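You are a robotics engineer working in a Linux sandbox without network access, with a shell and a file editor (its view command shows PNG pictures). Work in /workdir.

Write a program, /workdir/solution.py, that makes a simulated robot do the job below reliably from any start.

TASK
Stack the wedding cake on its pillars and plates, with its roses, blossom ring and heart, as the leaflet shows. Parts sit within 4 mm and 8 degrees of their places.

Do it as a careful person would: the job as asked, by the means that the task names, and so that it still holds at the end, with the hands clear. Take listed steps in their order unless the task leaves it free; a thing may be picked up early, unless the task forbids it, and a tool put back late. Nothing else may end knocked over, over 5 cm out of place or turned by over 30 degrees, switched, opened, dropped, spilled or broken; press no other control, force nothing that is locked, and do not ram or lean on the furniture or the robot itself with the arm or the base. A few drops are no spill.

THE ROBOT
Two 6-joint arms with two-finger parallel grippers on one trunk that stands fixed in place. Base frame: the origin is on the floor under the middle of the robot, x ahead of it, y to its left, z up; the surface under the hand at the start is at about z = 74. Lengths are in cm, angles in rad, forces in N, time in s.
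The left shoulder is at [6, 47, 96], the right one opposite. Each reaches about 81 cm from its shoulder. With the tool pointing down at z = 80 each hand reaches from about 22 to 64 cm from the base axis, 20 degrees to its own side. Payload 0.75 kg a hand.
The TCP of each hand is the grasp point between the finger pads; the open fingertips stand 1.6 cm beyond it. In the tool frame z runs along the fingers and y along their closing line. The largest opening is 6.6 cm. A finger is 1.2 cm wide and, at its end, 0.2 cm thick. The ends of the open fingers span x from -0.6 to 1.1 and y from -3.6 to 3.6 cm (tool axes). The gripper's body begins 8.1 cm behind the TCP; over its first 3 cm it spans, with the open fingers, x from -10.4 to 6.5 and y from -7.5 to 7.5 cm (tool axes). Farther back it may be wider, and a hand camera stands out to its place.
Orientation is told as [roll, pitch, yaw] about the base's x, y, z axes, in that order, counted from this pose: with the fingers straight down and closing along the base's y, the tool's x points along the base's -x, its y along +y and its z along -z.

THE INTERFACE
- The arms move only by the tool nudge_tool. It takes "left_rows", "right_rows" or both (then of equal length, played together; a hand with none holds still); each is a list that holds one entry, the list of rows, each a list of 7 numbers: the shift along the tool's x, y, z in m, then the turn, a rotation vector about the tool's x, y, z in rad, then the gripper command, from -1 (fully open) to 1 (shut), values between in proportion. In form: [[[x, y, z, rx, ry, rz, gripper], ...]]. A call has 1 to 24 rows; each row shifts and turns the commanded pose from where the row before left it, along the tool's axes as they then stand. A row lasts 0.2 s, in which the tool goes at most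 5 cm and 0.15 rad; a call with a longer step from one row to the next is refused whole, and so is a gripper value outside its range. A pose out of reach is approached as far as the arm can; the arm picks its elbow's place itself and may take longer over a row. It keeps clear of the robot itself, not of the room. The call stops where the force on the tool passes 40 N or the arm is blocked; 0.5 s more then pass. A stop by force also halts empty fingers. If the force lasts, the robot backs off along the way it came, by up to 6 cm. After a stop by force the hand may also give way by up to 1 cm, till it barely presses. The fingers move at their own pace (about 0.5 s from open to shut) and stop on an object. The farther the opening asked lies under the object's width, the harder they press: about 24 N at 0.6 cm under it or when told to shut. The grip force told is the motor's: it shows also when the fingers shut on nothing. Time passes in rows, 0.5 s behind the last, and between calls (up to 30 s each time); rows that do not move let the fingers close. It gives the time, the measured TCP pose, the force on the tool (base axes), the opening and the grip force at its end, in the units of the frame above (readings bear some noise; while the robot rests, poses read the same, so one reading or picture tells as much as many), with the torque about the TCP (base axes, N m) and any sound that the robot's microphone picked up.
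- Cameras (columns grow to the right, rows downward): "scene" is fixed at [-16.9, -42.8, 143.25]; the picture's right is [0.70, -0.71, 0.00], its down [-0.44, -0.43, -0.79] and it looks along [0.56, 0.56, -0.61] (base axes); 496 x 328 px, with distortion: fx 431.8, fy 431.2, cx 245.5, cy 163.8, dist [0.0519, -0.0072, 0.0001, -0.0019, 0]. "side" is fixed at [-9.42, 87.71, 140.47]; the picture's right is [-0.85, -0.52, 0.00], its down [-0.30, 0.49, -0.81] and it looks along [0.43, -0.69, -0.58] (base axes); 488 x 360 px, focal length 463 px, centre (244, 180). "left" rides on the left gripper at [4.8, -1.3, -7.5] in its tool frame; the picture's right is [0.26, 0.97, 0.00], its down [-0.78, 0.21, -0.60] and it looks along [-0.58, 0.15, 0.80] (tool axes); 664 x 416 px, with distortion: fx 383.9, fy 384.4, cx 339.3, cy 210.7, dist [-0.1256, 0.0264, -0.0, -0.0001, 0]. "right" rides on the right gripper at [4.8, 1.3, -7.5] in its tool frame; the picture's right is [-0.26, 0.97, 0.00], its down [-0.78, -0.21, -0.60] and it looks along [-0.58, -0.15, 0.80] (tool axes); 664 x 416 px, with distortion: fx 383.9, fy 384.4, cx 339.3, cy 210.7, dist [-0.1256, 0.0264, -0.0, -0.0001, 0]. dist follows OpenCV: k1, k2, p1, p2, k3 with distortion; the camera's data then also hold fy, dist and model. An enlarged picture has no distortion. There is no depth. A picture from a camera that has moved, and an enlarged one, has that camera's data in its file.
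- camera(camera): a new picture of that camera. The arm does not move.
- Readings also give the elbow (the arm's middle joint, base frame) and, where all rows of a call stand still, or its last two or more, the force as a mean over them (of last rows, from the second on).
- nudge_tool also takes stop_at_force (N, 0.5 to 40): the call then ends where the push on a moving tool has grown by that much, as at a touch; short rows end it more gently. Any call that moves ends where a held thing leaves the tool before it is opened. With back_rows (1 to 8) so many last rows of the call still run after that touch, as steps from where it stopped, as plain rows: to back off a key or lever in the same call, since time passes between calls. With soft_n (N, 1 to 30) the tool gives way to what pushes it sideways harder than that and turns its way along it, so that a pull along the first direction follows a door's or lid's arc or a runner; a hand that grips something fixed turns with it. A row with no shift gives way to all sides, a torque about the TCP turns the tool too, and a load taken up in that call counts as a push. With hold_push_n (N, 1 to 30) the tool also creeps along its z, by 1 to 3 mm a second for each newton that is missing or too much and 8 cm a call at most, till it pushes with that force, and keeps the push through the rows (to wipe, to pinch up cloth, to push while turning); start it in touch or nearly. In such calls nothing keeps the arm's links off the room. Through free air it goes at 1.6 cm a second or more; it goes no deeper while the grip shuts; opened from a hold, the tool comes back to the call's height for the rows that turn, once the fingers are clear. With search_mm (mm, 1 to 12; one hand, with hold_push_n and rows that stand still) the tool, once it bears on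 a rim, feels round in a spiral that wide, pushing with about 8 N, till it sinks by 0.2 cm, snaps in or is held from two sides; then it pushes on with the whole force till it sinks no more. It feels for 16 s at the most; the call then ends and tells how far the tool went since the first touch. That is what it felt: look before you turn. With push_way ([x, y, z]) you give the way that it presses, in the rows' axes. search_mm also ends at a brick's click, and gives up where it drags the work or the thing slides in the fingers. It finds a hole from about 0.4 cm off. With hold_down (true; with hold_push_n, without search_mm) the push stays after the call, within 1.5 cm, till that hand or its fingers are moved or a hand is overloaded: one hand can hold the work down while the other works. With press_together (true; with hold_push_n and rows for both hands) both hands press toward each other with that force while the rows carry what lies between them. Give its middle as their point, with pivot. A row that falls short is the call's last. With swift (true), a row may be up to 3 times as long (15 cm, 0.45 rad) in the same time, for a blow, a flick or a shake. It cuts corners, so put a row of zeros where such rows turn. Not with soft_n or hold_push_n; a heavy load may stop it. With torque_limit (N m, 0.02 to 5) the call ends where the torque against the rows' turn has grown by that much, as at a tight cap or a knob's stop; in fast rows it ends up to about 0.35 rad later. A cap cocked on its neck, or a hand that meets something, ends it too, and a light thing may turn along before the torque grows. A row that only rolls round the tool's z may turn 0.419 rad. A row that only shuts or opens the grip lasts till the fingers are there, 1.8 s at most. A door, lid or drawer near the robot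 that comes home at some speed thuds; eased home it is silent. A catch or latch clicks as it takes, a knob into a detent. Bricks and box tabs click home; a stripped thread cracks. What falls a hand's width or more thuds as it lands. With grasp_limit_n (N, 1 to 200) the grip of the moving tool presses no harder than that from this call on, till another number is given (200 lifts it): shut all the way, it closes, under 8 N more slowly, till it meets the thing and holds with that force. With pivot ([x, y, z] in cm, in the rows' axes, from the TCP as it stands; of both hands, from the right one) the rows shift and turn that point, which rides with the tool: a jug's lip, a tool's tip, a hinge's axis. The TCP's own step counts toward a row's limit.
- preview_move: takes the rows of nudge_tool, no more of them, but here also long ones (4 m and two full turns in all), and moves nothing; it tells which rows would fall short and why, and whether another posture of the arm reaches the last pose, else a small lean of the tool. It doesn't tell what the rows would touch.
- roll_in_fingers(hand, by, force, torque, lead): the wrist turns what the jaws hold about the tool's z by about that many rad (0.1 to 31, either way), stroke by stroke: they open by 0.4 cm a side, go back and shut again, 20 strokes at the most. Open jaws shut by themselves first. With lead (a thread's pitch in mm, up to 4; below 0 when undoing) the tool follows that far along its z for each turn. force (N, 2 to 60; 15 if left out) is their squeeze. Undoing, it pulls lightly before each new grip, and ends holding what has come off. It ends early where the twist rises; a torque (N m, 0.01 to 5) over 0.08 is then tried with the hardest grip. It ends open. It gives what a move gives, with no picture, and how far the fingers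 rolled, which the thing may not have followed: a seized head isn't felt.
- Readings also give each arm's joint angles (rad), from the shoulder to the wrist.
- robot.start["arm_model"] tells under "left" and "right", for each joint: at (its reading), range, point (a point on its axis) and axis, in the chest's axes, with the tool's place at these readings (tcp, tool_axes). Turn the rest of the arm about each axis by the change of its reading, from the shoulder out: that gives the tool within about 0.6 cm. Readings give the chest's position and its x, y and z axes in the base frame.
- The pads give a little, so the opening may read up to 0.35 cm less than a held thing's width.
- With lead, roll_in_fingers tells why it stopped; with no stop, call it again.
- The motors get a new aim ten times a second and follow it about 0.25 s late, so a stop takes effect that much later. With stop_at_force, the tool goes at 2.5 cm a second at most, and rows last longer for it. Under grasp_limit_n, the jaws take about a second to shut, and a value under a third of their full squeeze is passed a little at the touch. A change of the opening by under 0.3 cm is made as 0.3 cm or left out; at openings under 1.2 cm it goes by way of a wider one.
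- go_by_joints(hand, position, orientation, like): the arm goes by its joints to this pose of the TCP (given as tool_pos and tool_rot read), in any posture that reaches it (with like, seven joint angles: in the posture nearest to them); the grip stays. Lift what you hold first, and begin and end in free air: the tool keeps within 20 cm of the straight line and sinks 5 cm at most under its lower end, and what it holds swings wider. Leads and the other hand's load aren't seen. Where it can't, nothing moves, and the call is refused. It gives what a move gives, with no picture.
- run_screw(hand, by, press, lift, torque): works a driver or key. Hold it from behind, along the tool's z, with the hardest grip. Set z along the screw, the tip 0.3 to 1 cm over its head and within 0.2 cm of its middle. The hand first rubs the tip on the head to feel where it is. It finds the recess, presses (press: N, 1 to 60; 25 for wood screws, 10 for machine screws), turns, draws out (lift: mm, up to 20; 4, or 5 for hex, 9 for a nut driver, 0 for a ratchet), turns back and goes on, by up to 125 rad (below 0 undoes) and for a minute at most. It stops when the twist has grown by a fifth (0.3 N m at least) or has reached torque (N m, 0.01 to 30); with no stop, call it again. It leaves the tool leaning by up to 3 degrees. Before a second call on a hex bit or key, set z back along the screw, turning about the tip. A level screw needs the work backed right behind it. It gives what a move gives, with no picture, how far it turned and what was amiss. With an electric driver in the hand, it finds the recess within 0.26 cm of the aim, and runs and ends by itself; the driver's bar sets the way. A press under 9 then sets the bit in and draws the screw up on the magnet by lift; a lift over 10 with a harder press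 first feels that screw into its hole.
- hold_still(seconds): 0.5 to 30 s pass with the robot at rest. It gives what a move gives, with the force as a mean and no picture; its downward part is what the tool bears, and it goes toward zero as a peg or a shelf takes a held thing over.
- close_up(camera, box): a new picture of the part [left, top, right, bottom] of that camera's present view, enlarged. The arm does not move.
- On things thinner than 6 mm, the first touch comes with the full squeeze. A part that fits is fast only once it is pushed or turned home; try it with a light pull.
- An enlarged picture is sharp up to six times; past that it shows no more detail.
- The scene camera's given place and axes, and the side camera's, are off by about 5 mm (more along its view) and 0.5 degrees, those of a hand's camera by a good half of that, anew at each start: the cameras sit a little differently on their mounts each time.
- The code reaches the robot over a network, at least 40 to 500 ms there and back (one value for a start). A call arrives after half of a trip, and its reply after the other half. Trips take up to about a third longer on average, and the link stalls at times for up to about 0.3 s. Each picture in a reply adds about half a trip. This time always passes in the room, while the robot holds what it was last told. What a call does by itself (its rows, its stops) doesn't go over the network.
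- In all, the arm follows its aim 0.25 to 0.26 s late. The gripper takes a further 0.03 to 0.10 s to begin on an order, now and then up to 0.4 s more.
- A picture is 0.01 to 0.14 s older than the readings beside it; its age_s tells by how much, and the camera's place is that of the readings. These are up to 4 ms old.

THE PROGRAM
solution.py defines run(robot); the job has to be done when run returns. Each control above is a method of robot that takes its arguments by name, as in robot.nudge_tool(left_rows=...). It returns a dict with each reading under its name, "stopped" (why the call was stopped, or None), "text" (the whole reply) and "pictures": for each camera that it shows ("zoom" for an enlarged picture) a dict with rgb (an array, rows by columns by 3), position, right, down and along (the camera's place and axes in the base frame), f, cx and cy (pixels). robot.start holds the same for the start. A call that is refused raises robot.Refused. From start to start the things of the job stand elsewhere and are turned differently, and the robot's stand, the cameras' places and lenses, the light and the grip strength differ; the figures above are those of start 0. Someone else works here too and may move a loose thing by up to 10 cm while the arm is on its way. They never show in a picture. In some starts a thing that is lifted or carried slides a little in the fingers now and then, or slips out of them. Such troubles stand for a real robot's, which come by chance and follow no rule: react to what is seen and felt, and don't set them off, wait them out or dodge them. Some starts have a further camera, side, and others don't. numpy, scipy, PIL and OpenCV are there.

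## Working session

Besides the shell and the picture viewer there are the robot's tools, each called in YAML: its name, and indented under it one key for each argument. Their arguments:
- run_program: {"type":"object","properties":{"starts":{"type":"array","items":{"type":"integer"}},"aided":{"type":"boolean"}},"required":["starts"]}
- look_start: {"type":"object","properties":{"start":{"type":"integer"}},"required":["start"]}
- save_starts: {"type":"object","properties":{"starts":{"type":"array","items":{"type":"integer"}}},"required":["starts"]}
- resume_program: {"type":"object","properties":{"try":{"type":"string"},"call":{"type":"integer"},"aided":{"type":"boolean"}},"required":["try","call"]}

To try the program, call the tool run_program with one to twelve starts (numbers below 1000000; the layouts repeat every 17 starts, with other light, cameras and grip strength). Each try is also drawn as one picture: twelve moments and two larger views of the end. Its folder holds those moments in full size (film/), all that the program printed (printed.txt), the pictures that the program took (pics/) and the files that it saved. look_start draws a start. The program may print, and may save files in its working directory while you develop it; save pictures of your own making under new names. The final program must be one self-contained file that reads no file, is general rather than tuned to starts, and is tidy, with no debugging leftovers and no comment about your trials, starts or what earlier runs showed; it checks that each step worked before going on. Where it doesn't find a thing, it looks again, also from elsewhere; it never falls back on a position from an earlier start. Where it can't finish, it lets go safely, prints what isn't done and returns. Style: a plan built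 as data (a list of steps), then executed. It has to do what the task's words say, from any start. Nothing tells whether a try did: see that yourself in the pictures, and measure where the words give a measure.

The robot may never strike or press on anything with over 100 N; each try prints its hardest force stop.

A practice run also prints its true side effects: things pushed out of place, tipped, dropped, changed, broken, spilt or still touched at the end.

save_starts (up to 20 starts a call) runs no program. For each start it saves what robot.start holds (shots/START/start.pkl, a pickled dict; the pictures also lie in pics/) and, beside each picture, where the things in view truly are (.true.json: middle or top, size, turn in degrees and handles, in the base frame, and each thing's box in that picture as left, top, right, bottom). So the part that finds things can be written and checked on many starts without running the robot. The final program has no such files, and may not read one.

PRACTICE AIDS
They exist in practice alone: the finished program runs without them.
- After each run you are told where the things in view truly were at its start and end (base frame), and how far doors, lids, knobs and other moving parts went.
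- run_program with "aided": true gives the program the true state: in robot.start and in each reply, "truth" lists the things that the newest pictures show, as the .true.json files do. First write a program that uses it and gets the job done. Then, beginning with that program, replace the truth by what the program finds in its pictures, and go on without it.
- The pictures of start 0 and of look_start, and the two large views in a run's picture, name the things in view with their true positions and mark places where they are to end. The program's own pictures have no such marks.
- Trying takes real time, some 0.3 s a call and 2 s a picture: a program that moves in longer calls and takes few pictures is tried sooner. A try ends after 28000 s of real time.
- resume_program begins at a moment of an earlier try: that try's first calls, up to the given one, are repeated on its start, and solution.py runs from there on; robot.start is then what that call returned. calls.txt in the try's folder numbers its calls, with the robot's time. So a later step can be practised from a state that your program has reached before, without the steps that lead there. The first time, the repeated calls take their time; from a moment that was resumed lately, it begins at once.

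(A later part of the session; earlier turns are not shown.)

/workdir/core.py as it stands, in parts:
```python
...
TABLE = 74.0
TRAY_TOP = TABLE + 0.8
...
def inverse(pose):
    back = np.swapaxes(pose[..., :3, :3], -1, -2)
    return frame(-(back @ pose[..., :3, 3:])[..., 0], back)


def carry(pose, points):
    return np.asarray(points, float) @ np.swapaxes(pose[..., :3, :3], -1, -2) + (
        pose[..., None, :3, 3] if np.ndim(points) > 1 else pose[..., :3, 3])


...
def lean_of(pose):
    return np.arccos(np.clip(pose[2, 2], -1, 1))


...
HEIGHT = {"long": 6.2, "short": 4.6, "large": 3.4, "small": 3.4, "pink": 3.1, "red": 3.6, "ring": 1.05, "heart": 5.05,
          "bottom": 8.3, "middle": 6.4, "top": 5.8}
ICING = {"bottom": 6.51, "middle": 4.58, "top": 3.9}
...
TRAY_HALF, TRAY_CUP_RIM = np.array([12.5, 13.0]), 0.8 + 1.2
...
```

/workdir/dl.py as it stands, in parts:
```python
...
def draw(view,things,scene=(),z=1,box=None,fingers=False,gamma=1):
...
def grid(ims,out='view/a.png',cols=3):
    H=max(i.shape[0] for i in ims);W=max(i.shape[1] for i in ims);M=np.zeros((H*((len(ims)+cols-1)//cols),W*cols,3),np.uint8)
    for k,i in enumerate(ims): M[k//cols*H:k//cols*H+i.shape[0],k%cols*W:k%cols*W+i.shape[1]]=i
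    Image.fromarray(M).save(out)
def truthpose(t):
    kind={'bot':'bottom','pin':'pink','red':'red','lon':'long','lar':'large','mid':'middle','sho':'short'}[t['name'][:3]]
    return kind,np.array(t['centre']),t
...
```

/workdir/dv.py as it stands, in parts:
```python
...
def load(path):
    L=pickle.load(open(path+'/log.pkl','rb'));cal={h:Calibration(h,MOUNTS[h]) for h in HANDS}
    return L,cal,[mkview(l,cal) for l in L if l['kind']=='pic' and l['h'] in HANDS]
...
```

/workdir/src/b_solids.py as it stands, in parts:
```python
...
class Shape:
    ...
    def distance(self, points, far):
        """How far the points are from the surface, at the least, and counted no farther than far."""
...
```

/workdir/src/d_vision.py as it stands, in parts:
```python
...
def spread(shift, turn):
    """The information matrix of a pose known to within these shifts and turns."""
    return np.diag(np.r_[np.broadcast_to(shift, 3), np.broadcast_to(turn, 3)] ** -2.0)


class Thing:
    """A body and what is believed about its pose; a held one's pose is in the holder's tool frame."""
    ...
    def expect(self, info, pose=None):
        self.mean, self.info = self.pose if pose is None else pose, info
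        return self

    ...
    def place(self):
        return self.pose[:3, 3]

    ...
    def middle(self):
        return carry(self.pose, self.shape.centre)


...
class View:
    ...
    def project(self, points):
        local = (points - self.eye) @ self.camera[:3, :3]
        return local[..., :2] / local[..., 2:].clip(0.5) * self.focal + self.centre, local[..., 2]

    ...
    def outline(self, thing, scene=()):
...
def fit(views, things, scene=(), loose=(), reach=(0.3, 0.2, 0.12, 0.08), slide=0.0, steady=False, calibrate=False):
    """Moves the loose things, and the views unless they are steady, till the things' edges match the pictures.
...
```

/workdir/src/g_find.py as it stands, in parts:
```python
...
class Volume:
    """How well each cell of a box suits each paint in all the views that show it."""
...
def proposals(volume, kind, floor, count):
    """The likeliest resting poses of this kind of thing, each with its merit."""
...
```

```bash
cd /workdir; cat src/g_find.py src/h_bench.py; cat dl.py dev_rec.py dev_survey.py t9.py mk.sh sub.py
```

```text
# ---------------------------------------------------------------- finding things

CAKE_MARKS = np.vstack([[0, 0, 7.5], ring_at(CUPS, 7.1), ring_at(PEGS["bottom"], 7.0)])


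def blobs(mask):
    _, _, stats, centres = cv2.connectedComponentsWithStats(
        cv2.morphologyEx(np.uint8(mask), cv2.MORPH_CLOSE, np.ones((3, 3))))
    return centres[(stats[:, 4] > 20) & (stats[:, 4] < 1500) & (stats[:, 2:4].max(1) < 60)]


def spot_cake(view):
    """Finds the bottom tier by its green sockets and gold pegs: its pose, the marks seen and their pixels."""
    hue, tint = hue_and_tint(view.image)
    lit = view.image[..., 1] > 45
    sockets = blobs(lit & (abs(hue + 125) < 27) & (tint > 0.22))
    pixels = np.vstack([sockets, blobs(lit & (abs(hue + 62) < 25) & (tint > 0.4))])
    rays = view.rays(pixels)
    spots = (view.eye + rays * (TABLE + 7.2 - view.eye[2]) / rays[:, 2:].clip(None, -0.1))[:, :2]
    unlike = (np.arange(9)[:, None] < 5) != (np.arange(len(spots)) < len(sockets))
    best, most = None, 4.6
    for centre in spots[:len(sockets)]:
        for arm in spots[:len(sockets)] - centre:
            size, angle = np.linalg.norm(arm) / CUPS[0, 0], np.arctan2(arm[1], arm[0])
            if 0.75 < size < 1.3:
                pose = standing([*centre, TABLE], wrapped(angle, np.pi / 2))
                misses = np.linalg.norm(carry(pose, size * CAKE_MARKS)[:, None, :2] - spots, axis=-1) + 9 * unlike
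                merit, seen = np.exp(-(misses.min(1) / 1.2) ** 2).sum(), misses.min(1) < 1.5
                if merit > most:
                    best, most = (pose, CAKE_MARKS[seen], pixels[misses.argmin(1)[seen]]), merit
    return best


def calibrate_on_marks(sightings, cake):
    """Roughly fits an arm's calibration and the cake's place to the marks seen in some views."""
    first = sightings[0][0]
    calibration, start = first.postures[first.hand].calibration, cake.pose
    scale = np.r_[Calibration.SPREAD, (0.1, 0.1, 0.01) if cake.seen else (2, 2, 0.1)]

    def misses(x):
        calibration.values = x[:16] * scale[:16]
        cake.pose = standing(start[:3, 3] + [*(x * scale)[16:18], 0], yaw_of(start) + x[18] * scale[18])
        rows = [x]
        for view, points, pixels in sightings:
            view.refresh()
            miss = (view.project(carry(cake.pose, points))[0] - pixels).ravel() / 2.5
            rows.append(miss / (1 + miss ** 2 / 9) ** 0.25)
        return np.concatenate(rows)

    misses(least_squares(misses, np.r_[calibration.values / scale[:16], 0, 0, 0], ftol=1e-3).x)


def paint_layers(view, shrink):
    """For each paint but the dark one, how well each pixel of the shrunk picture suits it."""
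    image = cv2.resize(view.image, tuple(view.size // shrink), interpolation=cv2.INTER_AREA)
    (hue, tint), brightness = hue_and_tint(image), image.mean(-1, dtype=np.float32)
    light = brightness / np.percentile(brightness, 90)

    def near(middle, width):
        return ramp(abs(hue - middle), width + 8, width)

    rosy = near(17, 17) * ramp(tint, 0.35, 0.55) * ramp(image[..., 0], 15, 25)
    return np.dstack([ramp(tint, 0.5 - 0.13 * near(-40, 20), 0.22) * ramp(light, 0.3, 0.45),
                      near(-116, 24) * ramp(tint, 0.15, 0.3) * ramp(light, 0.1, 0.2),
                      near(-62, 11) * ramp(tint, 0.45, 0.7) * ramp(light, 0.08, 0.15),
                      rosy * ramp(hue, 10, 17), rosy * ramp(hue, 20, 14), near(83, 9) * ramp(tint, 0.35, 0.55)])


class Volume:
    """How well each cell of a box suits each paint in all the views that show it."""

    def __init__(self, views, low, high, cell, known):
        self.low, self.cell = np.array(low, float), cell
        nx, ny, nz = self.size = np.ceil((np.array(high) - low) / cell).astype(int) + 1
        sources = []
        for view in views:
            mask = view.open_pixels(known, 3)[..., None]
            lens = np.diag([*(view.size // 3 / view.size), 1]) @ np.array(
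                [[view.focal, 0, view.centre[0] - 1], [0, view.focal, view.centre[1] - 1], [0, 0, 1]])
            layers = np.float32(np.dstack([np.log(0.12 + 0.88 * paint_layers(view, 3)) * mask, mask]))
            sources.append((layers, lens @ view.camera[:3, :3].T, self.low - view.eye))
        self.cells = np.zeros((nz, nx, ny, 6), np.uint8)
        for level in range(nz):
            total = np.tile(np.float32([-1.0] * 6 + [0.5]), (nx, ny, 1))
            for layers, lens, corner in sources:
                mapping = lens @ np.c_[[0, cell, 0], [cell, 0, 0], corner + level * cell * UP]
                total += cv2.warpPerspective(layers, mapping, (ny, nx), flags=cv2.INTER_LINEAR | cv2.WARP_INVERSE_MAP)
            self.cells[level] = 255 * np.exp(total[..., :6] / total[..., 6:])

    def at(self, points, paints):
        x, y, z = (((points[..., k] - self.low[k]) / self.cell + 0.5).astype(int).clip(0, self.size[k] - 1)
                   for k in range(3))
        return self.cells[z, x, y, paints] / np.float32(255)

    def clear(self, thing):
        """Empties the cells that a thing takes up."""
        axes = [np.flatnonzero(abs(self.low[k] + self.cell * np.arange(self.size[k]) - thing.middle[k])
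                               < thing.shape.radius + 0.5) for k in range(3)]
        index = np.stack(np.meshgrid(*axes), -1).reshape(-1, 3)
        x, y, z = index[thing.shape.distance(carry(inverse(thing.pose), self.low + self.cell * index), 1) < 0.35].T
        self.cells[z, x, y] = 0


def turns(tilts, count, span=2 * np.pi, first=0.0, spin=0.0):
    return [about(2, first + span * k / count) @ about(1, np.radians(tilt)) @ about(2, spin)
            for tilt in tilts for k in range(count)]


UPRIGHT, ASKEW = [np.eye(3)], turns([0], 13, 0.65, -0.3)
PILLAR_RESTS = [UPRIGHT, turns([90], 18, np.pi) + turns([80, 65, 50, 33], 20)]
ROSE_RESTS = [UPRIGHT, turns([56], 16), turns([110], 12), turns([180], 1)]
RESTS = {"long": PILLAR_RESTS, "short": PILLAR_RESTS, "pink": ROSE_RESTS, "red": ROSE_RESTS,
         "ring": [UPRIGHT], "heart": [turns([0], 16, np.pi), turns([95], 24, spin=np.pi / 2)],
         "middle": [turns([0], 8, np.pi / 2)], "top": [UPRIGHT], "large": [UPRIGHT], "small": [UPRIGHT],
         "left tray": [ASKEW], "right tray": [ASKEW], "leaflet": [ASKEW]}


def template(shape, turn, top):
    """Points just inside and just outside the sides of a shape that is turned so, their paints and weights.

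    They are counted from the shape's lowest point, which is given too.
    """
    edges = shape.edges
    corners = shape.corners @ turn.T
    foot = corners[corners[:, 2] < corners[:, 2].min() + 0.05].mean(0)
    points, outward = edges[:, :3] @ turn.T - foot, unit(edges[:, 6:9] + edges[:, 9:12]) @ turn.T * [1, 1, 0]
    keep = np.flatnonzero((np.linalg.norm(outward, axis=1) > 0.6) & (points[:, 2] < top))
    keep = keep[np.unique(np.c_[np.round(points[keep] / (0.3 + 0.1 * shape.radius)), edges[keep, 13]],
                          axis=0, return_index=True)[1]]
    points, outward, paints = points[keep], unit(outward[keep]), edges[keep, 13].astype(int)
    weights = np.bincount(paints)[paints] ** -0.4
    depth = np.where(np.bincount(paints)[paints] > len(paints) / 3, 0.45, 0.25)[:, None]
    return points - depth * outward, points + 0.6 * outward, paints, weights / weights.sum(), foot


def proposals(volume, kind, floor, count):
    """The likeliest resting poses of this kind of thing, each with its merit."""
    shape, found = SHAPES[kind], []
    stride = 1 if shape.radius < 9 else 2
    x, y = np.meshgrid(*(volume.low[k] + volume.cell * np.arange(0, volume.size[k], stride) for k in (0, 1)))
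    ground = np.c_[x.ravel(), y.ravel(), floor(np.c_[x.ravel(), y.ravel()])]
    for family in RESTS[kind]:
        merits, poses = [], []
        for turn in family:
            inner, outer, paints, weights, foot = template(shape, turn, volume.size[2] * volume.cell)
            main = np.flatnonzero(paints == np.bincount(paints).argmax())
            feet = ground
            for probe in np.array_split(main[np.linspace(0, len(main) - 1, 7).astype(int)], [2]):
                feet = feet[volume.at(feet[:, None] + inner[probe], paints[probe]).mean(1) > 0.22]
            merits.append((volume.at(feet[:, None] + inner, paints) - 0.8 * volume.at(feet[:, None] + outer, paints))
                          @ weights)
            best = np.argsort(-merits[-1])[:60 * count]
            merits[-1] = merits[-1][best]
            poses.append(frame(feet[best] - foot, turn))
        merits, poses = np.concatenate(merits), np.concatenate(poses)
        middles = carry(poses, shape.centre)
        for _ in range(count):
            if len(merits) and merits.max() > 0.08:
                best = merits.argmax()
                found.append((merits[best], poses[best]))
                merits[np.linalg.norm(middles - middles[best], axis=1) < 0.5 * shape.radius] = 0
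    return found


# ---------------------------------------------------------------- the robot and what it knows

class Bench:
    """Both arms, the things that have been found, and the ways to look at them."""

    def __init__(self, robot):
        self.robot = robot
        self.arms = {hand: Arm(robot, hand) for hand in HANDS}
        for hand, arm in self.arms.items():
            arm.other = self.arms[OTHER[hand]]
        self.things, self.cake = [], None
        self.unknown = [(blocks((18, 90, -70, 90, TABLE, TABLE + 9.5)), frame())]

    def room(self, arm, without=(), alone=False, seen=False):
        """What this arm has to keep clear of; alone leaves out the other arm, seen what has not been looked at."""
        other = arm.other
        bodies = [(thing.shape, thing.pose) for thing in self.things if not thing.holder and thing not in without]
        if not alone:
            bodies += arm_bodies(other.hand, other.tool(), other.opening)
            bodies += [(other.held.shape, other.tool() @ other.held.pose)] if other.held else []
        return Room(bodies if seen else bodies + self.unknown)

    def travel(self, arm, goal, without=()):
        """Goes to these joint readings; the other arm makes way if it has to and is free."""
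        other, room = arm.other, self.room(arm, without)
        gaps = [space.clearance(arm.hand, arm.calibration.tool(goal)[None], arm.opening, arm.held)[0]
                for space in (room, self.room(arm, without, alone=True))]
        path = find_route(arm, room, goal) if gaps[0] > min(gaps[1] - 0.01, 1.5) else None
        if path is None and not other.held and abs(other.q - other.rest()).max() > 0.1:
            self.travel(other, other.rest())
            path = find_route(arm, self.room(arm, without), goal)
        if path is None:
            raise Trouble(f"the {arm.hand} arm has no clear way")
        stopped = arm.follow(paced(path, 1.3 if arm.held else 2.2), rests=2)
        if stopped:
            raise Trouble(f"the {arm.hand} arm was stopped: {stopped}")

    def look(self, arm, centre=None, radius=None):
        """A picture from this hand, enlarged around the centre if one is given."""
        whole = [0, 0, *arm.lens["rgb"].shape[1::-1]]
        reply = self.robot.close_up(camera=arm.hand, box=whole if centre is None else arm.frame_around(centre, radius))
        picture = reply["pictures"]["zoom"]
        arm.q = joints_for(arm.hand, camera_pose(picture) @ inverse(arm.calibration.given_mount))
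        balance = white_balance(picture["rgb"]) if arm.balance is None else arm.balance
        return View(arm.hand, picture, {hand: each.posture() for hand, each in self.arms.items()}, balance)

    def look_from(self, arm, tool, centre=None, radius=None):
        self.travel(arm, arm.calibration.joints(tool))
        return self.look(arm, centre, radius)

    def find_cake(self):
        for hand, x, y in (("left", 27, 14), ("right", 27, -6), ("left", 23, 30), ("left", 34, 8), ("right", 25, -24)):
            arm = self.arms[hand]
            found = spot_cake(self.look_from(arm, frame([x, y, 105], tool_turn(0, 0.05))))
            if found:
                self.cake = Thing("bottom", found[0]).expect(spread([3, 3, 0.01], [0.001, 0.001, 0.1]))
                self.things.append(self.cake)
                behind = shifted(standing(self.cake.place), [11, 0, 0])
                self.unknown += [(SHAPES["leaflet"], shifted(behind, [0, y, 0])) for y in (-18, 10)]
                return
        raise Trouble("the bottom tier was not found")

    def calibrate(self, arm, count=5):
        """Looks at the bottom tier from the postures that tell most about this arm's errors."""
        room, top = self.room(arm, alone=True), self.cake.place + 6.5 * UP
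        tools = gazes(arm, top, (22, 27), (42, 58, 75), aims=(0.35, 0.5))
        tools = tools[(sight_lines(arm, tools, carry(self.cake.pose, CAKE_MARKS)).any(-1).sum(1) == 9)]
        tools = tools[::len(tools) // 150 + 1]
        tools = tools[room.clearance(arm.hand, tools, arm.opening) > 2.2]
        postures = arm.calibration.joints(tools)
        slopes = np.array([np.c_[sum(arm.calibration.sensitivity(q)), np.eye(6)[:, [0, 1, 5]]] for q in postures])
        infos = np.swapaxes(slopes, 1, 2) @ Slack().info @ slopes
        known, views = np.diag(np.r_[Calibration.SPREAD, 3, 3, 0.1] ** -2.0), []
        merits = -awkwardness(postures)
        for _ in range(2 * count):
            effort = 0.25 * abs(postures - arm.q).max(1)
            best = (merits + np.linalg.slogdet(known + infos)[1] - effort).argmax()
            merits[best] = -np.inf
            view = self.look_from(arm, tools[best])
            found = spot_cake(view)
            if found and np.linalg.norm(found[0][:3, 3] - self.cake.place) < 9:
                sight_on(view, carry(self.cake.pose, found[1]), found[2])
                arm.balance = view.balance if arm.balance is None else arm.balance
                known, views = known + infos[best], views + [view]
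                fit(views, [self.cake], calibrate=True, slide=0.5, reach=(0.4, 0.25))
            if len(views) == count:
                return views
        raise Trouble(f"the {arm.hand} hand's camera does not find the bottom tier")

    def scan(self, arm, points, count, distances=(24, 30)):
        """Pictures that between them show these points from several sides."""
        aims = points[np.linspace(0, len(points) - 1, min(len(points), 9)).astype(int)]
        tools = np.vstack([gazes(arm, aim, distances, (55, 75), headings=10, aims=(0.3, 0.5)) for aim in aims])
        tools = tools[::len(tools) // 900 + 1]
        room, screens = self.room(arm, alone=True), self.room(arm, alone=True, seen=True)
        known, views = np.tile(np.eye(3) / 60 ** 2, (len(points), 1, 1)), []
        for _ in range(count):
            tool, learnt = best_gaze(arm, room, screens, tools, points, known, travel=0.01)
            if tool is not None:
                views.append(self.look_from(arm, tool))
                known, tools = known + learnt, tools[np.linalg.norm(tools - tool, axis=(1, 2)) > 3]
        return views

    def ground(self, hand):
        """Points over the part of the table where this arm's parts may be."""
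        x, y = (grid.ravel() for grid in np.meshgrid(np.arange(-17, 21, 3.3), np.arange(0, 50, 3.3)))
        points = self.cake.place + np.c_[x, SIDE[hand] * y, np.full(len(x), 2.0)]
        return points[(np.hypot(x, y) > 12) & (points[:, 0] > 19.5) & ((x < 14) | (y > 16))]
import pickle,time,sys,os
from PIL import Image
import core
from core import *
np.set_printoptions(precision=2,suppress=True,linewidth=200)
class Replay:
        s.L=pickle.load(open(path+'/log.pkl','rb'));s.start=s.L[0][2];s.k=0
    def __getattr__(s,n):
        def f(**k):
            s.k+=1
            if s.k>=len(s.L): raise EOFError
            assert s.L[s.k][0]==n,(s.k,n,s.L[s.k][0]);return s.L[s.k][2]
        return f
def rawviews(path):
    R=Replay(path);B=Bench(R);V=[]
    for n,k,r in R.L[1:]:
        if n=='close_up':
            a=B.arms[k['camera']];p=r['pictures']['zoom'];a.q=joints_for(a.hand,camera_pose(p)@inverse(a.calibration.given_mount))
            if a.balance is None: a.balance=white_balance(p['rgb'])
            V.append(View(a.hand,p,{h:e.posture() for h,e in B.arms.items()},a.balance))
        else:
            for a in B.arms.values():
                a.read(r)
                if a.hand+'_rows' in k: a.slack=Slack()
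    return B,V,R.start.get('truth')
def draw(view,things,scene=(),z=1,box=None,fingers=False,gamma=1):
    im=(255*(view.image/255)**gamma).astype(np.uint8);x0=y0=0
    if box is not None: x0,y0,x1,y1=[int(b) for b in box];x0=max(x0,0);y0=max(y0,0);im=im[y0:y1,x0:x1]
    im=cv2.resize(im,None,fx=z,fy=z,interpolation=cv2.INTER_CUBIC if z>=1 else cv2.INTER_AREA)
    sc=list(dict.fromkeys([*scene,*things]))
    for t in list(things)+(view.grippers if fingers else []):
        ln=view.outline(t,sc)
        for p in ln.pixels:
            cv2.circle(im,tuple(np.round(((p-[x0,y0]+0.5)*z-0.5)*16).astype(int).tolist()),10,(255,0,0) if t.holder is None else (0,255,255),-1,cv2.LINE_AA,4)
    return im
def grid(ims,out='view/a.png',cols=3):
    H=max(i.shape[0] for i in ims);W=max(i.shape[1] for i in ims);M=np.zeros((H*((len(ims)+cols-1)//cols),W*cols,3),np.uint8)
    for k,i in enumerate(ims): M[k//cols*H:k//cols*H+i.shape[0],k%cols*W:k%cols*W+i.shape[1]]=i
    Image.fromarray(M).save(out)
def truthpose(t):
    kind={'bot':'bottom','pin':'pink','red':'red','lon':'long','lar':'large','mid':'middle','sho':'short'}[t['name'][:3]]
    return kind,np.array(t['centre']),t
def calib(path):
    B,V,T=rawviews(path);F=[spot_cake(v) for v in V[:-16]];k=[i for i,f in enumerate(F) if f][0]
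    B.cake=cake=Thing('bottom',F[k][0]).expect(spread([3,3,0.01],[0.001,0.001,0.1]));B.things=[cake];U={h:[] for h in HANDS}
    for h in HANDS:
        X=[]
        for v in [v for v in V[k+1:] if v.hand==h][:-8]:
            v.refresh();f=spot_cake(v)
            if f: X.append((v,*f[1:]));U[h].append(v)
        calibrate_on_marks(X,cake);fit(U[h],[cake],loose=[cake] if h=='left' else [],calibrate=True,slide=0.9,reach=(0.4,0.3,0.2))
    C=U['left']+U['right'];fit(C,[cake],loose=[cake],calibrate=True)
    S=[v for h in HANDS for v in [v for v in V if v.hand==h][-8:]]
    for v in V: v.refresh()
    return B,C,S,T,k


# ---- dev recorder
import pickle,time,resource
LOG=[]
class Rec:
    def __init__(s,robot): s._r=robot;s.start=robot.start;s.Refused=robot.Refused;LOG.append(('start',{},{k:v for k,v in robot.start.items() if k!='text'}))
    def __getattr__(s,n):
        def f(**k):
            r=getattr(s._r,n)(**k);LOG.append((n,k,{a:b for a,b in r.items() if a!='text'}));return r
        return f
def run(robot):
    t=time.time();B=Bench(Rec(robot))
    try:
        B.find_cake()
        for h in HANDS:
            a=B.arms[h];B.calibrate(a);B.scan(a,B.ground(h),8)
    except Trouble as e: print(e)
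    finally:
        pickle.dump(LOG,open('log.pkl','wb'));print(round(time.time()-t),'s cpu',round(time.process_time()),'MB',resource.getrusage(0).ru_maxrss//1000,[n for n,_,_ in LOG].count('close_up'),[r['t'] for _,_,r in LOG if 't' in r][-1])
from dl import *
def furniture(B,V,show=False):
    c=B.cake;vol=Volume(V,[17,c.place[1]-50,74.2],[c.place[0]+24,c.place[1]+50,75.2],0.4,[c])
    for kind in('left tray','right tray','leaflet'):
        P=proposals(vol,kind,lambda p:np.full(len(p),74.),2 if 'tray' in kind else 1)
        m,p=max(P,key=lambda a:a[1][1,3]*(-1 if 'right' in kind else 1));t=Thing(kind,p).expect(spread([1,1,.01],[.001,.001,.06]));B.things.append(t);t.merit=m
    fit(V,B.things,loose=B.things,calibrate=True,reach=(0.8,0.5,0.3,0.2,0.12))
    return vol
if __name__=='__main__':
  ims=[]
  for s in (1,4,5,6,9,10,12,13,15,16):
    B,C,S,T,k=calib(f'runs/013_start{s}');t=time.time();V=C+S;vol=furniture(B,V);c=B.cake
    print(s,round(time.time()-t,1),[(round(getattr(t,'merit',0),2).__float__(),round(t.score,2).__float__(),t.place[:2]-c.place[:2],round(np.degrees(yaw_of(t.pose)),1).__float__()) for t in B.things],np.std([v.postures[v.hand].slack.twist*[10,10,10,57,57,57] for v in V],0))
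    pickle.dump((B.things,V,T),open(f'/tmp/s{s}.pkl','wb'))
    if s in(4,6,9):
        t=time.time();vol=Volume(V,[17,c.place[1]-50,74.2],[c.place[0]+24,c.place[1]+50,81.2],0.3,[c,B.things[3]]);print(time.time()-t)
        for k in(5,10,16):
            a=vol.cells[k]/255.;ims.append(cv2.resize(np.uint8(((a[...,:5]-0.12).clip(0)@np.array([[1,1,1],[0,1,0],[1,.8,0],[1,.3,1],[1,0,0]])).clip(0,1)*255),None,fx=1.9,fy=1.9))
  grid(ims)
cat src/*.py > core.py
cat core.py "$@" > solution.py
def sub(p,*pairs):
    s=open(p).read()
    for a,b in pairs:
        assert s.count(a)==1,(p,a,s.count(a));s=s.replace(a,b)
    open(p,'w').write(s)
```

View /workdir/start0/pics/000_scene.png

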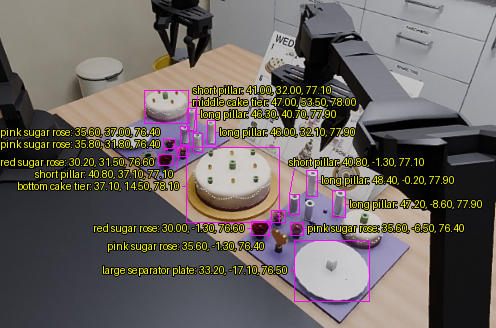

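```bash
cd /workdir; ls /tmp/s*.pkl; python3 -c "
from dl import *
things,V,T=pickle.load(open('/tmp/s9.pkl','rb'))
for t in T: print(t)
grid([draw(v,[],z=0.6) for v in V[-16:]],cols=4)
"
```

```text
/tmp/s1.pkl
/tmp/s10.pkl
/tmp/s12.pkl
/tmp/s13.pkl
/tmp/s15.pkl
/tmp/s16.pkl
/tmp/s4.pkl
/tmp/s5.pkl
/tmp/s6.pkl
/tmp/s9.pkl
{'name': 'bottom cake tier', 'centre': [38.0, 15.0, 78.1], 'size': [22.4, 22.4, 8.3], 'yaw': -90.0, 'tilt': 0, 'foot_top_z': [74.0, 82.3]}
{'name': 'pink sugar rose', 'centre': [35.6, 31.3, 76.4], 'size': [3.0, 2.8, 3.1], 'yaw': -90.0, 'tilt': 0, 'foot_top_z': [74.8, 78.0]}
{'name': 'pink sugar rose', 'centre': [35.4, -1.3, 76.4], 'size': [3.0, 2.8, 3.1], 'yaw': -89.0, 'tilt': 0, 'foot_top_z': [74.8, 78.0]}
{'name': 'pink sugar rose', 'centre': [35.6, 36.5, 76.4], 'size': [3.0, 2.8, 3.1], 'yaw': -90.0, 'tilt': 0, 'foot_top_z': [74.8, 78.0]}
{'name': 'pink sugar rose', 'centre': [35.5, -6.5, 76.4], 'size': [3.0, 2.8, 3.1], 'yaw': -89.0, 'tilt': 0, 'foot_top_z': [74.8, 78.0]}
{'name': 'red sugar rose', 'centre': [30.0, 31.3, 76.6], 'size': [3.6, 3.4, 3.6], 'yaw': -90.0, 'tilt': 0, 'foot_top_z': [74.8, 78.4]}
{'name': 'long pillar', 'centre': [51.5, 31.0, 77.1], 'size': [1.8, 1.8, 6.2], 'yaw': 55.0, 'tilt': 0, 'foot_top_z': [74.0, 80.2]}
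{'name': 'long pillar', 'centre': [49.7, -0.3, 77.9], 'size': [1.8, 1.8, 6.2], 'yaw': -173.0, 'tilt': 0, 'foot_top_z': [74.8, 81.0]}
{'name': 'long pillar', 'centre': [45.8, 36.5, 77.9], 'size': [1.8, 1.8, 6.2], 'yaw': -90.0, 'tilt': 0, 'foot_top_z': [74.8, 81.0]}
{'name': 'long pillar', 'centre': [45.7, -6.4, 77.9], 'size': [1.8, 1.8, 6.2], 'yaw': -89.0, 'tilt': 0, 'foot_top_z': [74.8, 81.0]}
{'name': 'large separator plate', 'centre': [33.2, -17.2, 76.5], 'size': [14.4, 14.4, 3.4], 'yaw': -89.0, 'tilt': 0, 'foot_top_z': [74.8, 78.2]}
{'name': 'middle cake tier', 'centre': [47.8, 53.1, 78.0], 'size': [12.4, 12.4, 6.4], 'yaw': 118.0, 'tilt': 0, 'foot_top_z': [74.8, 81.2]}
{'name': 'red sugar rose', 'centre': [29.8, -1.4, 76.6], 'size': [3.6, 3.4, 3.6], 'yaw': -89.0, 'tilt': 0, 'foot_top_z': [74.8, 78.4]}
{'name': 'short pillar', 'centre': [41.8, 26.6, 75.6], 'size': [1.8, 1.8, 4.6], 'yaw': 179.0, 'tilt': 73, 'foot_top_z': [73.9, 77.2]}
{'name': 'short pillar', 'centre': [40.6, -1.3, 77.1], 'size': [1.8, 1.8, 4.6], 'yaw': -89.0, 'tilt': 0, 'foot_top_z': [74.8, 79.4]}
{'name': 'short pillar', 'centre': [40.8, 36.5, 77.1], 'size': [1.8, 1.8, 4.6], 'yaw': -90.0, 'tilt': 0, 'foot_top_z': [74.8, 79.4]}
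```

View /workdir/view/a.png

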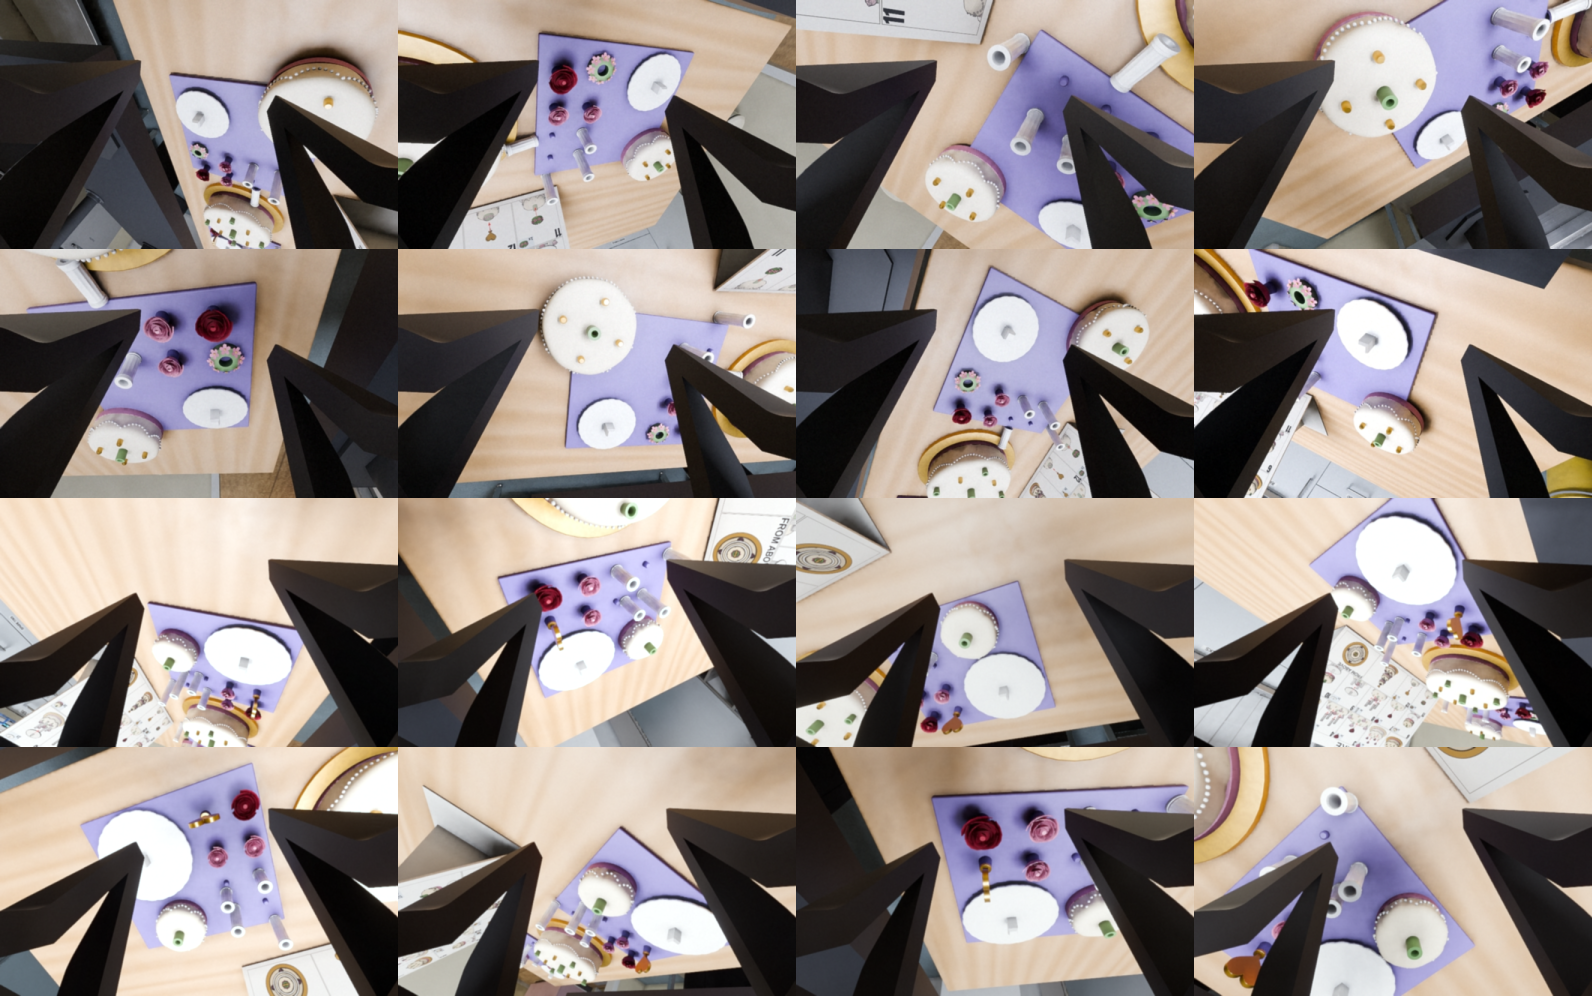

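```bash
cd /workdir; cat >> src/g_find.py <<'EOF'


def floor_under(things):
    """A function that gives the height of the table, or of the tray or cake on it, at level places."""
    def floor(places):
        heights = np.full(len(places), TABLE)
        for thing in things:
            local = carry(inverse(thing.pose), np.c_[places, np.zeros(len(places))])[:, :2]
            if "tray" in thing.kind:
                heights[(abs(local) < TRAY_HALF).all(1)] = TRAY_TOP
            elif thing.kind == "bottom":
                for radius, top in ((11.2, 1.0), (8.8, ICING["bottom"])):
                    heights[np.linalg.norm(local, axis=1) < radius] = TABLE + top
        return heights

    return floor


def views_of(thing, views, scene, count):
    """The views that show most of a thing."""
    shown = np.array([(line.weights * line.scale).sum() for line in (view.outline(thing, scene) for view in views)])
    return [views[k] for k in np.argsort(-shown)[:count] if shown[k] > 0]


def resting(thing):
    """Sets what is expected of a thing that rests about where it was seen."""
    if lean_of(thing.pose) < 0.01:
        return thing.expect(spread([0.6, 0.6, 0.15], [0.02, 0.02, 0.3]))
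    return thing.expect(spread([0.6, 0.6, 0.4], 0.2))


def overlap(one, two):
    """How deep two things reach into each other."""
    if np.linalg.norm(one.middle - two.middle) > one.shape.radius + two.shape.radius:
        return 0.0
    return max(-a.shape.distance(carry(inverse(a.pose) @ b.pose, np.vstack([b.shape.skin, b.shape.centres])), 0.1).min()
               for a, b in ((one, two), (two, one)))


def candidates(volume, views, known, kind, count):
    """Things of this kind where the colours suggest them, fitted to the pictures' edges."""
    found = []
    for merit, pose in proposals(volume, kind, floor_under(known), count):
        thing = resting(Thing(kind, pose))
        if any(overlap(thing, other) > 0.9 for other in known):
            continue
        some = views_of(thing, views, known, 8)
        if len(some) > 1:
            fit(some, [thing], known, [thing], reach=(0.5, 0.3, 0.2, 0.12), steady=True)
            thing.merit = merit
            found.append(thing)
    return found
EOF
sh mk.sh; cat > t10.py <<'EOF'
from dl import *
for s in map(int,sys.argv[1:]):
    things,V,T=pickle.load(open(f'/tmp/s{s}.pkl','rb'));c=things[0];t0=time.time()
    off=np.array(T[0]['centre'])-c.place;off[2]=0
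    vol=Volume(V,[19,c.place[1]-50,74.2],[c.place[0]+24,c.place[1]+50,81.2],0.3,[c,things[3]])
    known=list(things)
    for kinds in (('middle','top','large','small'),('ring','red','pink','heart','long','short')):
        C=[]
        for kind in kinds:
            n={'red':2,'pink':4,'long':4,'short':4}.get(kind,1)
            F=candidates(vol,V,known,kind,n+2)
            for t in sorted(F,key=lambda t:-t.score)[:n+3]:
                mid=carry(t.pose,[0,0,HEIGHT[kind]/2])+off
                d=[np.linalg.norm(mid-np.array(x['centre'])) if truthpose(x)[0]==kind else 99 for x in T]
                print(s,kind,'m%.2f s%.2f seen%4.0f'%(t.merit,t.score,t.seen),mid,'lean %.0f'%np.degrees(lean_of(t.pose)),'TRUE %.2f tilt %d'%(min(d),T[np.argmin(d)]['tilt']) if min(d)<1.5 else '')
            if kind in('middle','top','large','small'): C+=[max(F,key=lambda t:t.score)]
        known+=C
        if len(C): vol=Volume(V,[19,c.place[1]-50,74.2],[c.place[0]+24,c.place[1]+50,81.2],0.3,[c,things[3],*C])
    print(time.time()-t0)
EOF
python3 t10.py 9 4
```

```text
9 middle m0.30 s0.58 seen 259 [47.7  53.34 77.97] lean 0 TRUE 0.26 tilt 0
9 middle m0.14 s0.03 seen 254 [ 33.71 -16.08  77.88] lean 1 
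9 top m0.37 s0.55 seen 142 [ 45.84 -15.82  77.54] lean 1 
9 top m0.18 s0.30 seen 158 [47.73 53.33 78.04] lean 1 
9 top m0.16 s0.08 seen 152 [45.14 53.59 77.88] lean 1 
9 large m0.43 s0.65 seen 196 [ 33.2  -17.32  76.57] lean 0 TRUE 0.14 tilt 0
9 large m0.20 s0.16 seen 188 [48.   54.64 76.54] lean 1 
9 large m0.21 s0.10 seen 200 [ 42.51 -16.96  76.62] lean 2 
9 small m0.46 s0.65 seen 187 [31.04 47.94 76.52] lean 0 
9 small m0.27 s0.15 seen 190 [ 33.36 -19.61  76.52] lean 1 
9 small m0.29 s0.12 seen 185 [ 34.26 -15.35  76.51] lean 1 
9 ring m0.13 s0.25 seen 111 [28.82 37.63 75.29] lean 4 
9 red m0.31 s0.35 seen  22 [29.86 -1.56 76.63] lean 1 TRUE 0.17 tilt 0
9 red m0.32 s0.25 seen  31 [30.01 31.33 76.67] lean 0 TRUE 0.08 tilt 0
9 red m0.16 s0.17 seen  20 [29.45 32.03 76.43] lean 0 TRUE 0.93 tilt 0
9 red m0.16 s0.09 seen  34 [30.81 30.87 76.36] lean 0 TRUE 0.95 tilt 0
9 red m0.19 s0.08 seen  78 [29.51 -0.9  77.28] lean 95 TRUE 0.90 tilt 0
9 pink m0.44 s0.32 seen  22 [35.42 -1.31 76.36] lean 0 TRUE 0.05 tilt 0
9 pink m0.43 s0.31 seen  18 [35.54 31.46 76.34] lean 0 TRUE 0.18 tilt 0
9 pink m0.27 s0.25 seen  18 [35.53 -1.75 76.23] lean 0 TRUE 0.50 tilt 0
9 pink m0.39 s0.24 seen  26 [35.51 36.7  76.36] lean 0 TRUE 0.23 tilt 0
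9 pink m0.35 s0.21 seen  33 [35.49 -6.56 76.44] lean 0 TRUE 0.07 tilt 0
9 pink m0.23 s0.10 seen  38 [35.67 -1.38 75.72] lean 58 TRUE 0.73 tilt 0
9 pink m0.27 s0.09 seen  48 [35.54 -2.29 76.11] lean 53 TRUE 1.05 tilt 0
9 heart m0.14 s0.35 seen  87 [29.84 -6.73 77.48] lean 1 
9 heart m0.09 s0.13 seen  57 [47.31 60.54 74.81] lean 97 
9 heart m0.09 s0.08 seen  57 [45.81 60.14 74.43] lean 96 
9 long m0.40 s0.64 seen 157 [45.76 36.65 77.89] lean 0 TRUE 0.15 tilt 0
9 long m0.51 s0.62 seen 159 [49.71 -0.37 77.87] lean 0 TRUE 0.08 tilt 0
9 long m0.47 s0.61 seen 150 [51.53 31.12 77.1 ] lean 0 TRUE 0.13 tilt 0
9 long m0.38 s0.59 seen 150 [45.77 -6.46 77.95] lean 1 TRUE 0.10 tilt 0
9 long m0.34 s0.24 seen 155 [51.37 30.29 76.94] lean 33 TRUE 0.74 tilt 0
9 long m0.29 s0.24 seen  93 [41.66 28.25 75.22] lean 94 
9 long m0.27 s0.22 seen 130 [40.75 36.61 77.8 ] lean 1 
9 short m0.33 s0.65 seen 139 [40.74 36.61 77.1 ] lean 0 TRUE 0.13 tilt 0
9 short m0.33 s0.65 seen 120 [40.66 -1.37 77.14] lean 1 TRUE 0.10 tilt 0
9 short m0.34 s0.35 seen 147 [45.75 36.57 77.28] lean 1 
9 short m0.46 s0.34 seen 151 [49.62 -0.3  77.12] lean 3 
9 short m0.45 s0.33 seen 139 [51.52 31.07 76.35] lean 2 
9 short m0.32 s0.32 seen 145 [45.69 -6.47 77.31] lean 0 
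9 short m0.34 s0.24 seen  97 [41.72 27.72 75.24] lean 89 TRUE 1.18 tilt 73
8.653207778930664
4 middle m0.30 s0.68 seen 236 [38.74 48.23 78.08] lean 0 TRUE 0.35 tilt 0
4 middle m0.14 s0.04 seen 251 [ 26.25 -22.78  77.88] lean 1 
4 top m0.38 s0.49 seen 141 [ 38.14 -22.35  77.43] lean 1 
4 top m0.17 s0.08 seen 149 [39.39 45.77 77.75] lean 1 
4 top m0.16 s0.07 seen 147 [36.23 48.53 77.66] lean 1 
4 large m0.38 s0.53 seen 194 [ 25.34 -21.85  76.55] lean 1 TRUE 0.37 tilt 0
4 large m0.21 s0.15 seen 178 [39.95 49.45 76.53] lean 2 
4 large m0.21 s0.14 seen 198 [ 34.54 -22.35  76.51] lean 1 
4 small m0.43 s0.63 seen 159 [25.57 42.97 76.61] lean 0 
4 small m0.28 s0.18 seen 192 [ 27.08 -20.72  76.44] lean 1 
4 small m0.28 s0.15 seen 179 [38.86 48.21 76.55] lean 3 
4 ring m0.15 s0.30 seen 123 [23.53 32.56 75.42] lean 5 
4 red m0.41 s0.30 seen  30 [24.71 26.39 76.66] lean 1 TRUE 0.16 tilt 0
4 red m0.27 s0.22 seen  27 [24.44 -5.62 76.73] lean 0 TRUE 0.23 tilt 0
4 red m0.17 s0.17 seen  39 [25.04 26.92 76.9 ] lean 0 TRUE 0.82 tilt 0
4 red m0.19 s0.16 seen  21 [24.23 27.01 76.56] lean 0 TRUE 0.80 tilt 0
4 red m0.22 s0.07 seen  66 [23.78 26.75 76.77] lean 97 TRUE 0.95 tilt 0
4 pink m0.42 s0.26 seen  24 [ 29.19 -11.82  76.3 ] lean 0 TRUE 0.32 tilt 0
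4 pink m0.46 s0.22 seen  37 [31.29 -4.64 76.29] lean 1 TRUE 0.24 tilt 0
4 pink m0.48 s0.18 seen  50 [29.15 34.77 76.34] lean 0 TRUE 0.31 tilt 0
4 pink m0.32 s0.15 seen  51 [35.28 36.77 76.37] lean 0 TRUE 0.33 tilt 0
4 pink m0.33 s0.13 seen  46 [31.31 -5.74 76.09] lean 51 TRUE 1.20 tilt 0
4 pink m0.29 s0.11 seen  36 [31.23 -5.45 76.31] lean 0 TRUE 0.90 tilt 0
4 pink m0.23 s0.10 seen  44 [30.76 -5.74 75.93] lean 60 TRUE 1.44 tilt 0
4 heart m0.21 s0.32 seen  80 [ 23.55 -11.07  77.37] lean 1 
4 heart m0.26 s0.15 seen  68 [38.22 55.56 74.73] lean 94 
4 heart m0.22 s0.14 seen  50 [36.95 54.94 76.29] lean 1 
4 heart m0.26 s0.13 seen  48 [38.29 55.12 76.37] lean 2 
4 long m0.64 s0.65 seen 159 [40.54 26.67 77.92] lean 0 TRUE 0.14 tilt 0
4 long m0.59 s0.64 seen 162 [40.18 34.79 77.95] lean 1 TRUE 0.28 tilt 0
4 long m0.51 s0.60 seen 146 [33.58 -9.39 77.87] lean 1 TRUE 0.16 tilt 0
4 long m0.54 s0.52 seen 143 [44.63 -2.33 74.78] lean 91 TRUE 0.19 tilt 90
4 long m0.43 s0.31 seen 155 [43.95 24.45 77.85] lean 1 
4 long m0.48 s0.29 seen 144 [35.42 31.72 77.79] lean 3 
4 long m0.39 s0.28 seen 134 [40.72 -9.07 77.67] lean 1 
4 short m0.55 s0.66 seen 152 [43.99 24.45 77.09] lean 1 TRUE 0.20 tilt 0
4 short m0.49 s0.65 seen 142 [40.71 -9.08 77.01] lean 1 
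4 short m0.60 s0.64 seen 151 [35.39 31.78 77.17] lean 1 TRUE 0.21 tilt 0
4 short m0.53 s0.41 seen 135 [44.85 -1.53 74.77] lean 91 
4 short m0.55 s0.39 seen 133 [44.38 -3.08 74.82] lean 90 
4 short m0.64 s0.39 seen 149 [40.53 26.66 77.32] lean 1 
4 short m0.59 s0.36 seen 150 [40.17 34.8  77.08] lean 1 
9.835595607757568
```

```bash
cd /workdir; cat > t11.py <<'EOF'
from dl import *
ims=[]
for s in (4,9):
    things,V,T=pickle.load(open(f'/tmp/s{s}.pkl','rb'));c=things[0]
    vol=Volume(V,[19,c.place[1]-50,74.2],[c.place[0]+24,c.place[1]+50,81.2],0.3,[c,things[3]])
    for kind in('ring','heart','top'):
        t=max(candidates(vol,V,things,kind,3),key=lambda t:t.score)
        for v in views_of(t,V,things,3):
            p,d=v.project(t.middle[None]);r=t.shape.radius*1.15*v.focal/d[0];p=p[0]
            ims.append(draw(v,[t],things,z=130/r,box=[p[0]-r,p[1]-r,p[0]+r,p[1]+r]))
grid(ims,cols=6)
EOF
python3 t11.py; ls runs; ls runs/008_start7 runs/008_start7/pics | head -80
```

```text
002_start2
003_start0
004_start1
005_start7
006_start7
007_start7
008_start7
009_start0
009_start1
009_start10
009_start11
009_start2
009_start3
009_start4
009_start5
009_start9
010_start0
011_start6
012_start6
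013_start1
013_start10
013_start12
013_start13
013_start15
013_start16
013_start2
013_start4
013_start5
013_start6
013_start9
runs/008_start7:
calls.txt
film
film.png
grip0_2.0.png
grip0_6.6.png
grip1_2.0.png
grip1_6.6.png
heart_at.png
heart_own.png
heart_pre.png
heart_side.png
heart_under.png
log.pkl
own0.png
own1.png
own2.png
own3.png
own4.png
own5.png
own6.6.png
pics
printed.txt
ring_at.png
ring_own.png
ring_pre.png
ring_side.png
ring_under.png
solution.py
splate_at.png
splate_own.png
splate_pre.png
splate_side.png
splate_under.png
tip0_2.0.png
tip0_6.6.png
tip1_2.0.png
tip1_6.6.png
top_at.png
top_own.png
top_pre.png
top_side.png
top_under.png

runs/008_start7/pics:
000_left.json
000_left.png
000_right.json
000_right.png
000_scene.json
000_scene.png
000_side.json
000_side.png
008_zoom.json
008_zoom.png
009_zoom.json
009_zoom.png
012_zoom.json
012_zoom.png
013_zoom.json
013_zoom.png
015_zoom.json
015_zoom.png
016_zoom.json
016_zoom.png
019_zoom.json
019_zoom.png
020_zoom.json
020_zoom.png
021_zoom.json
021_zoom.png
022_zoom.json
022_zoom.png
026_zoom.json
026_zoom.png
027_zoom.json
027_zoom.png
028_zoom.json
028_zoom.png
029_zoom.json
```

View /workdir/view/a.png

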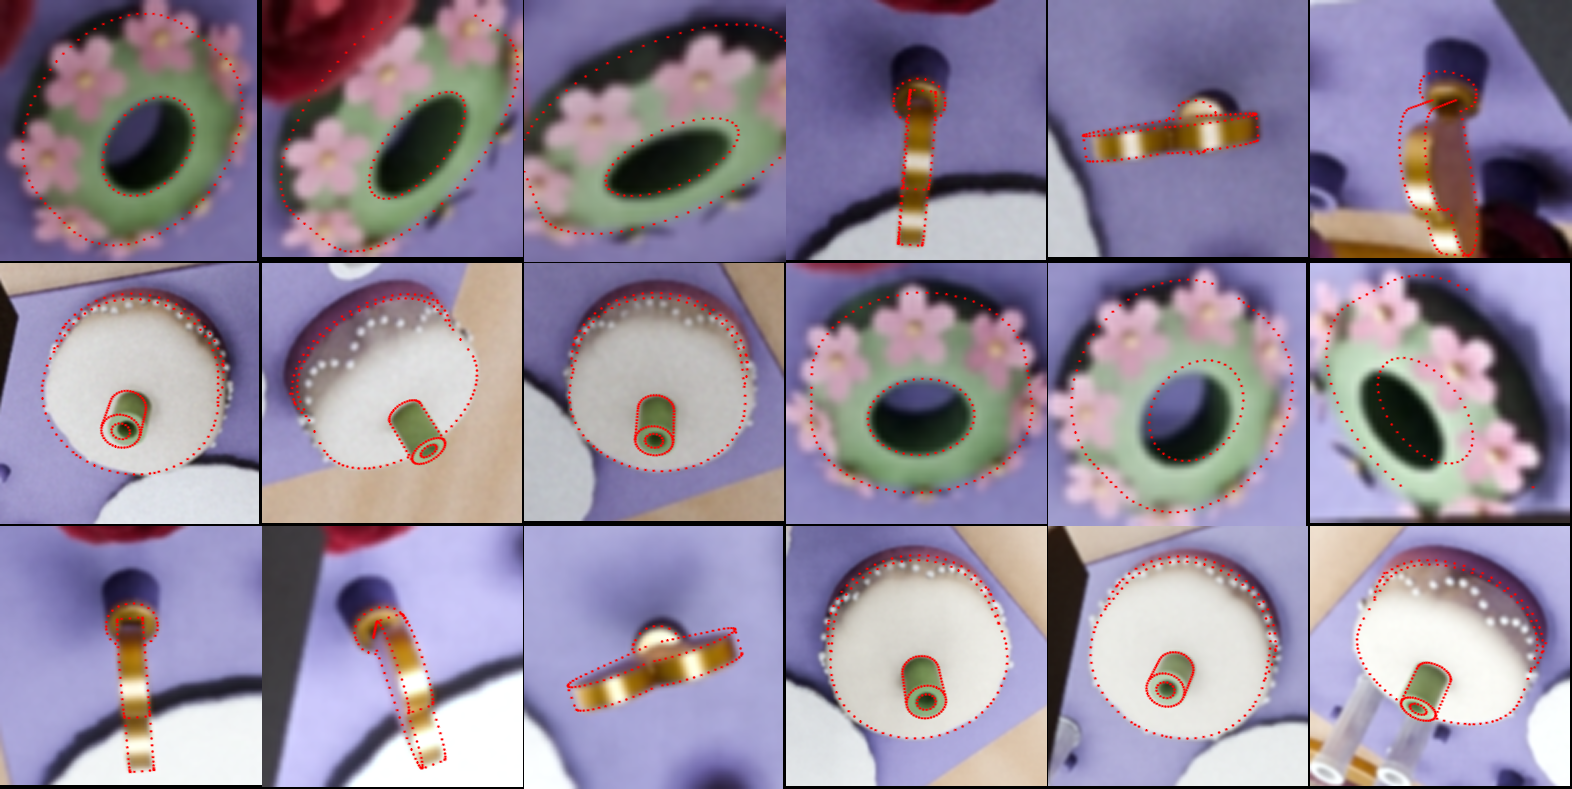

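```bash
cd /workdir; python3 -c "
from dl import *
ims=[np.array(Image.open(f'runs/008_start7/{a}_{b}.png').convert('RGB').resize((400,250))) for a in('ring','heart','top','splate') for b in('pre','own','side','under')]
grid(ims,cols=4)"
```

```text
(no output)
```

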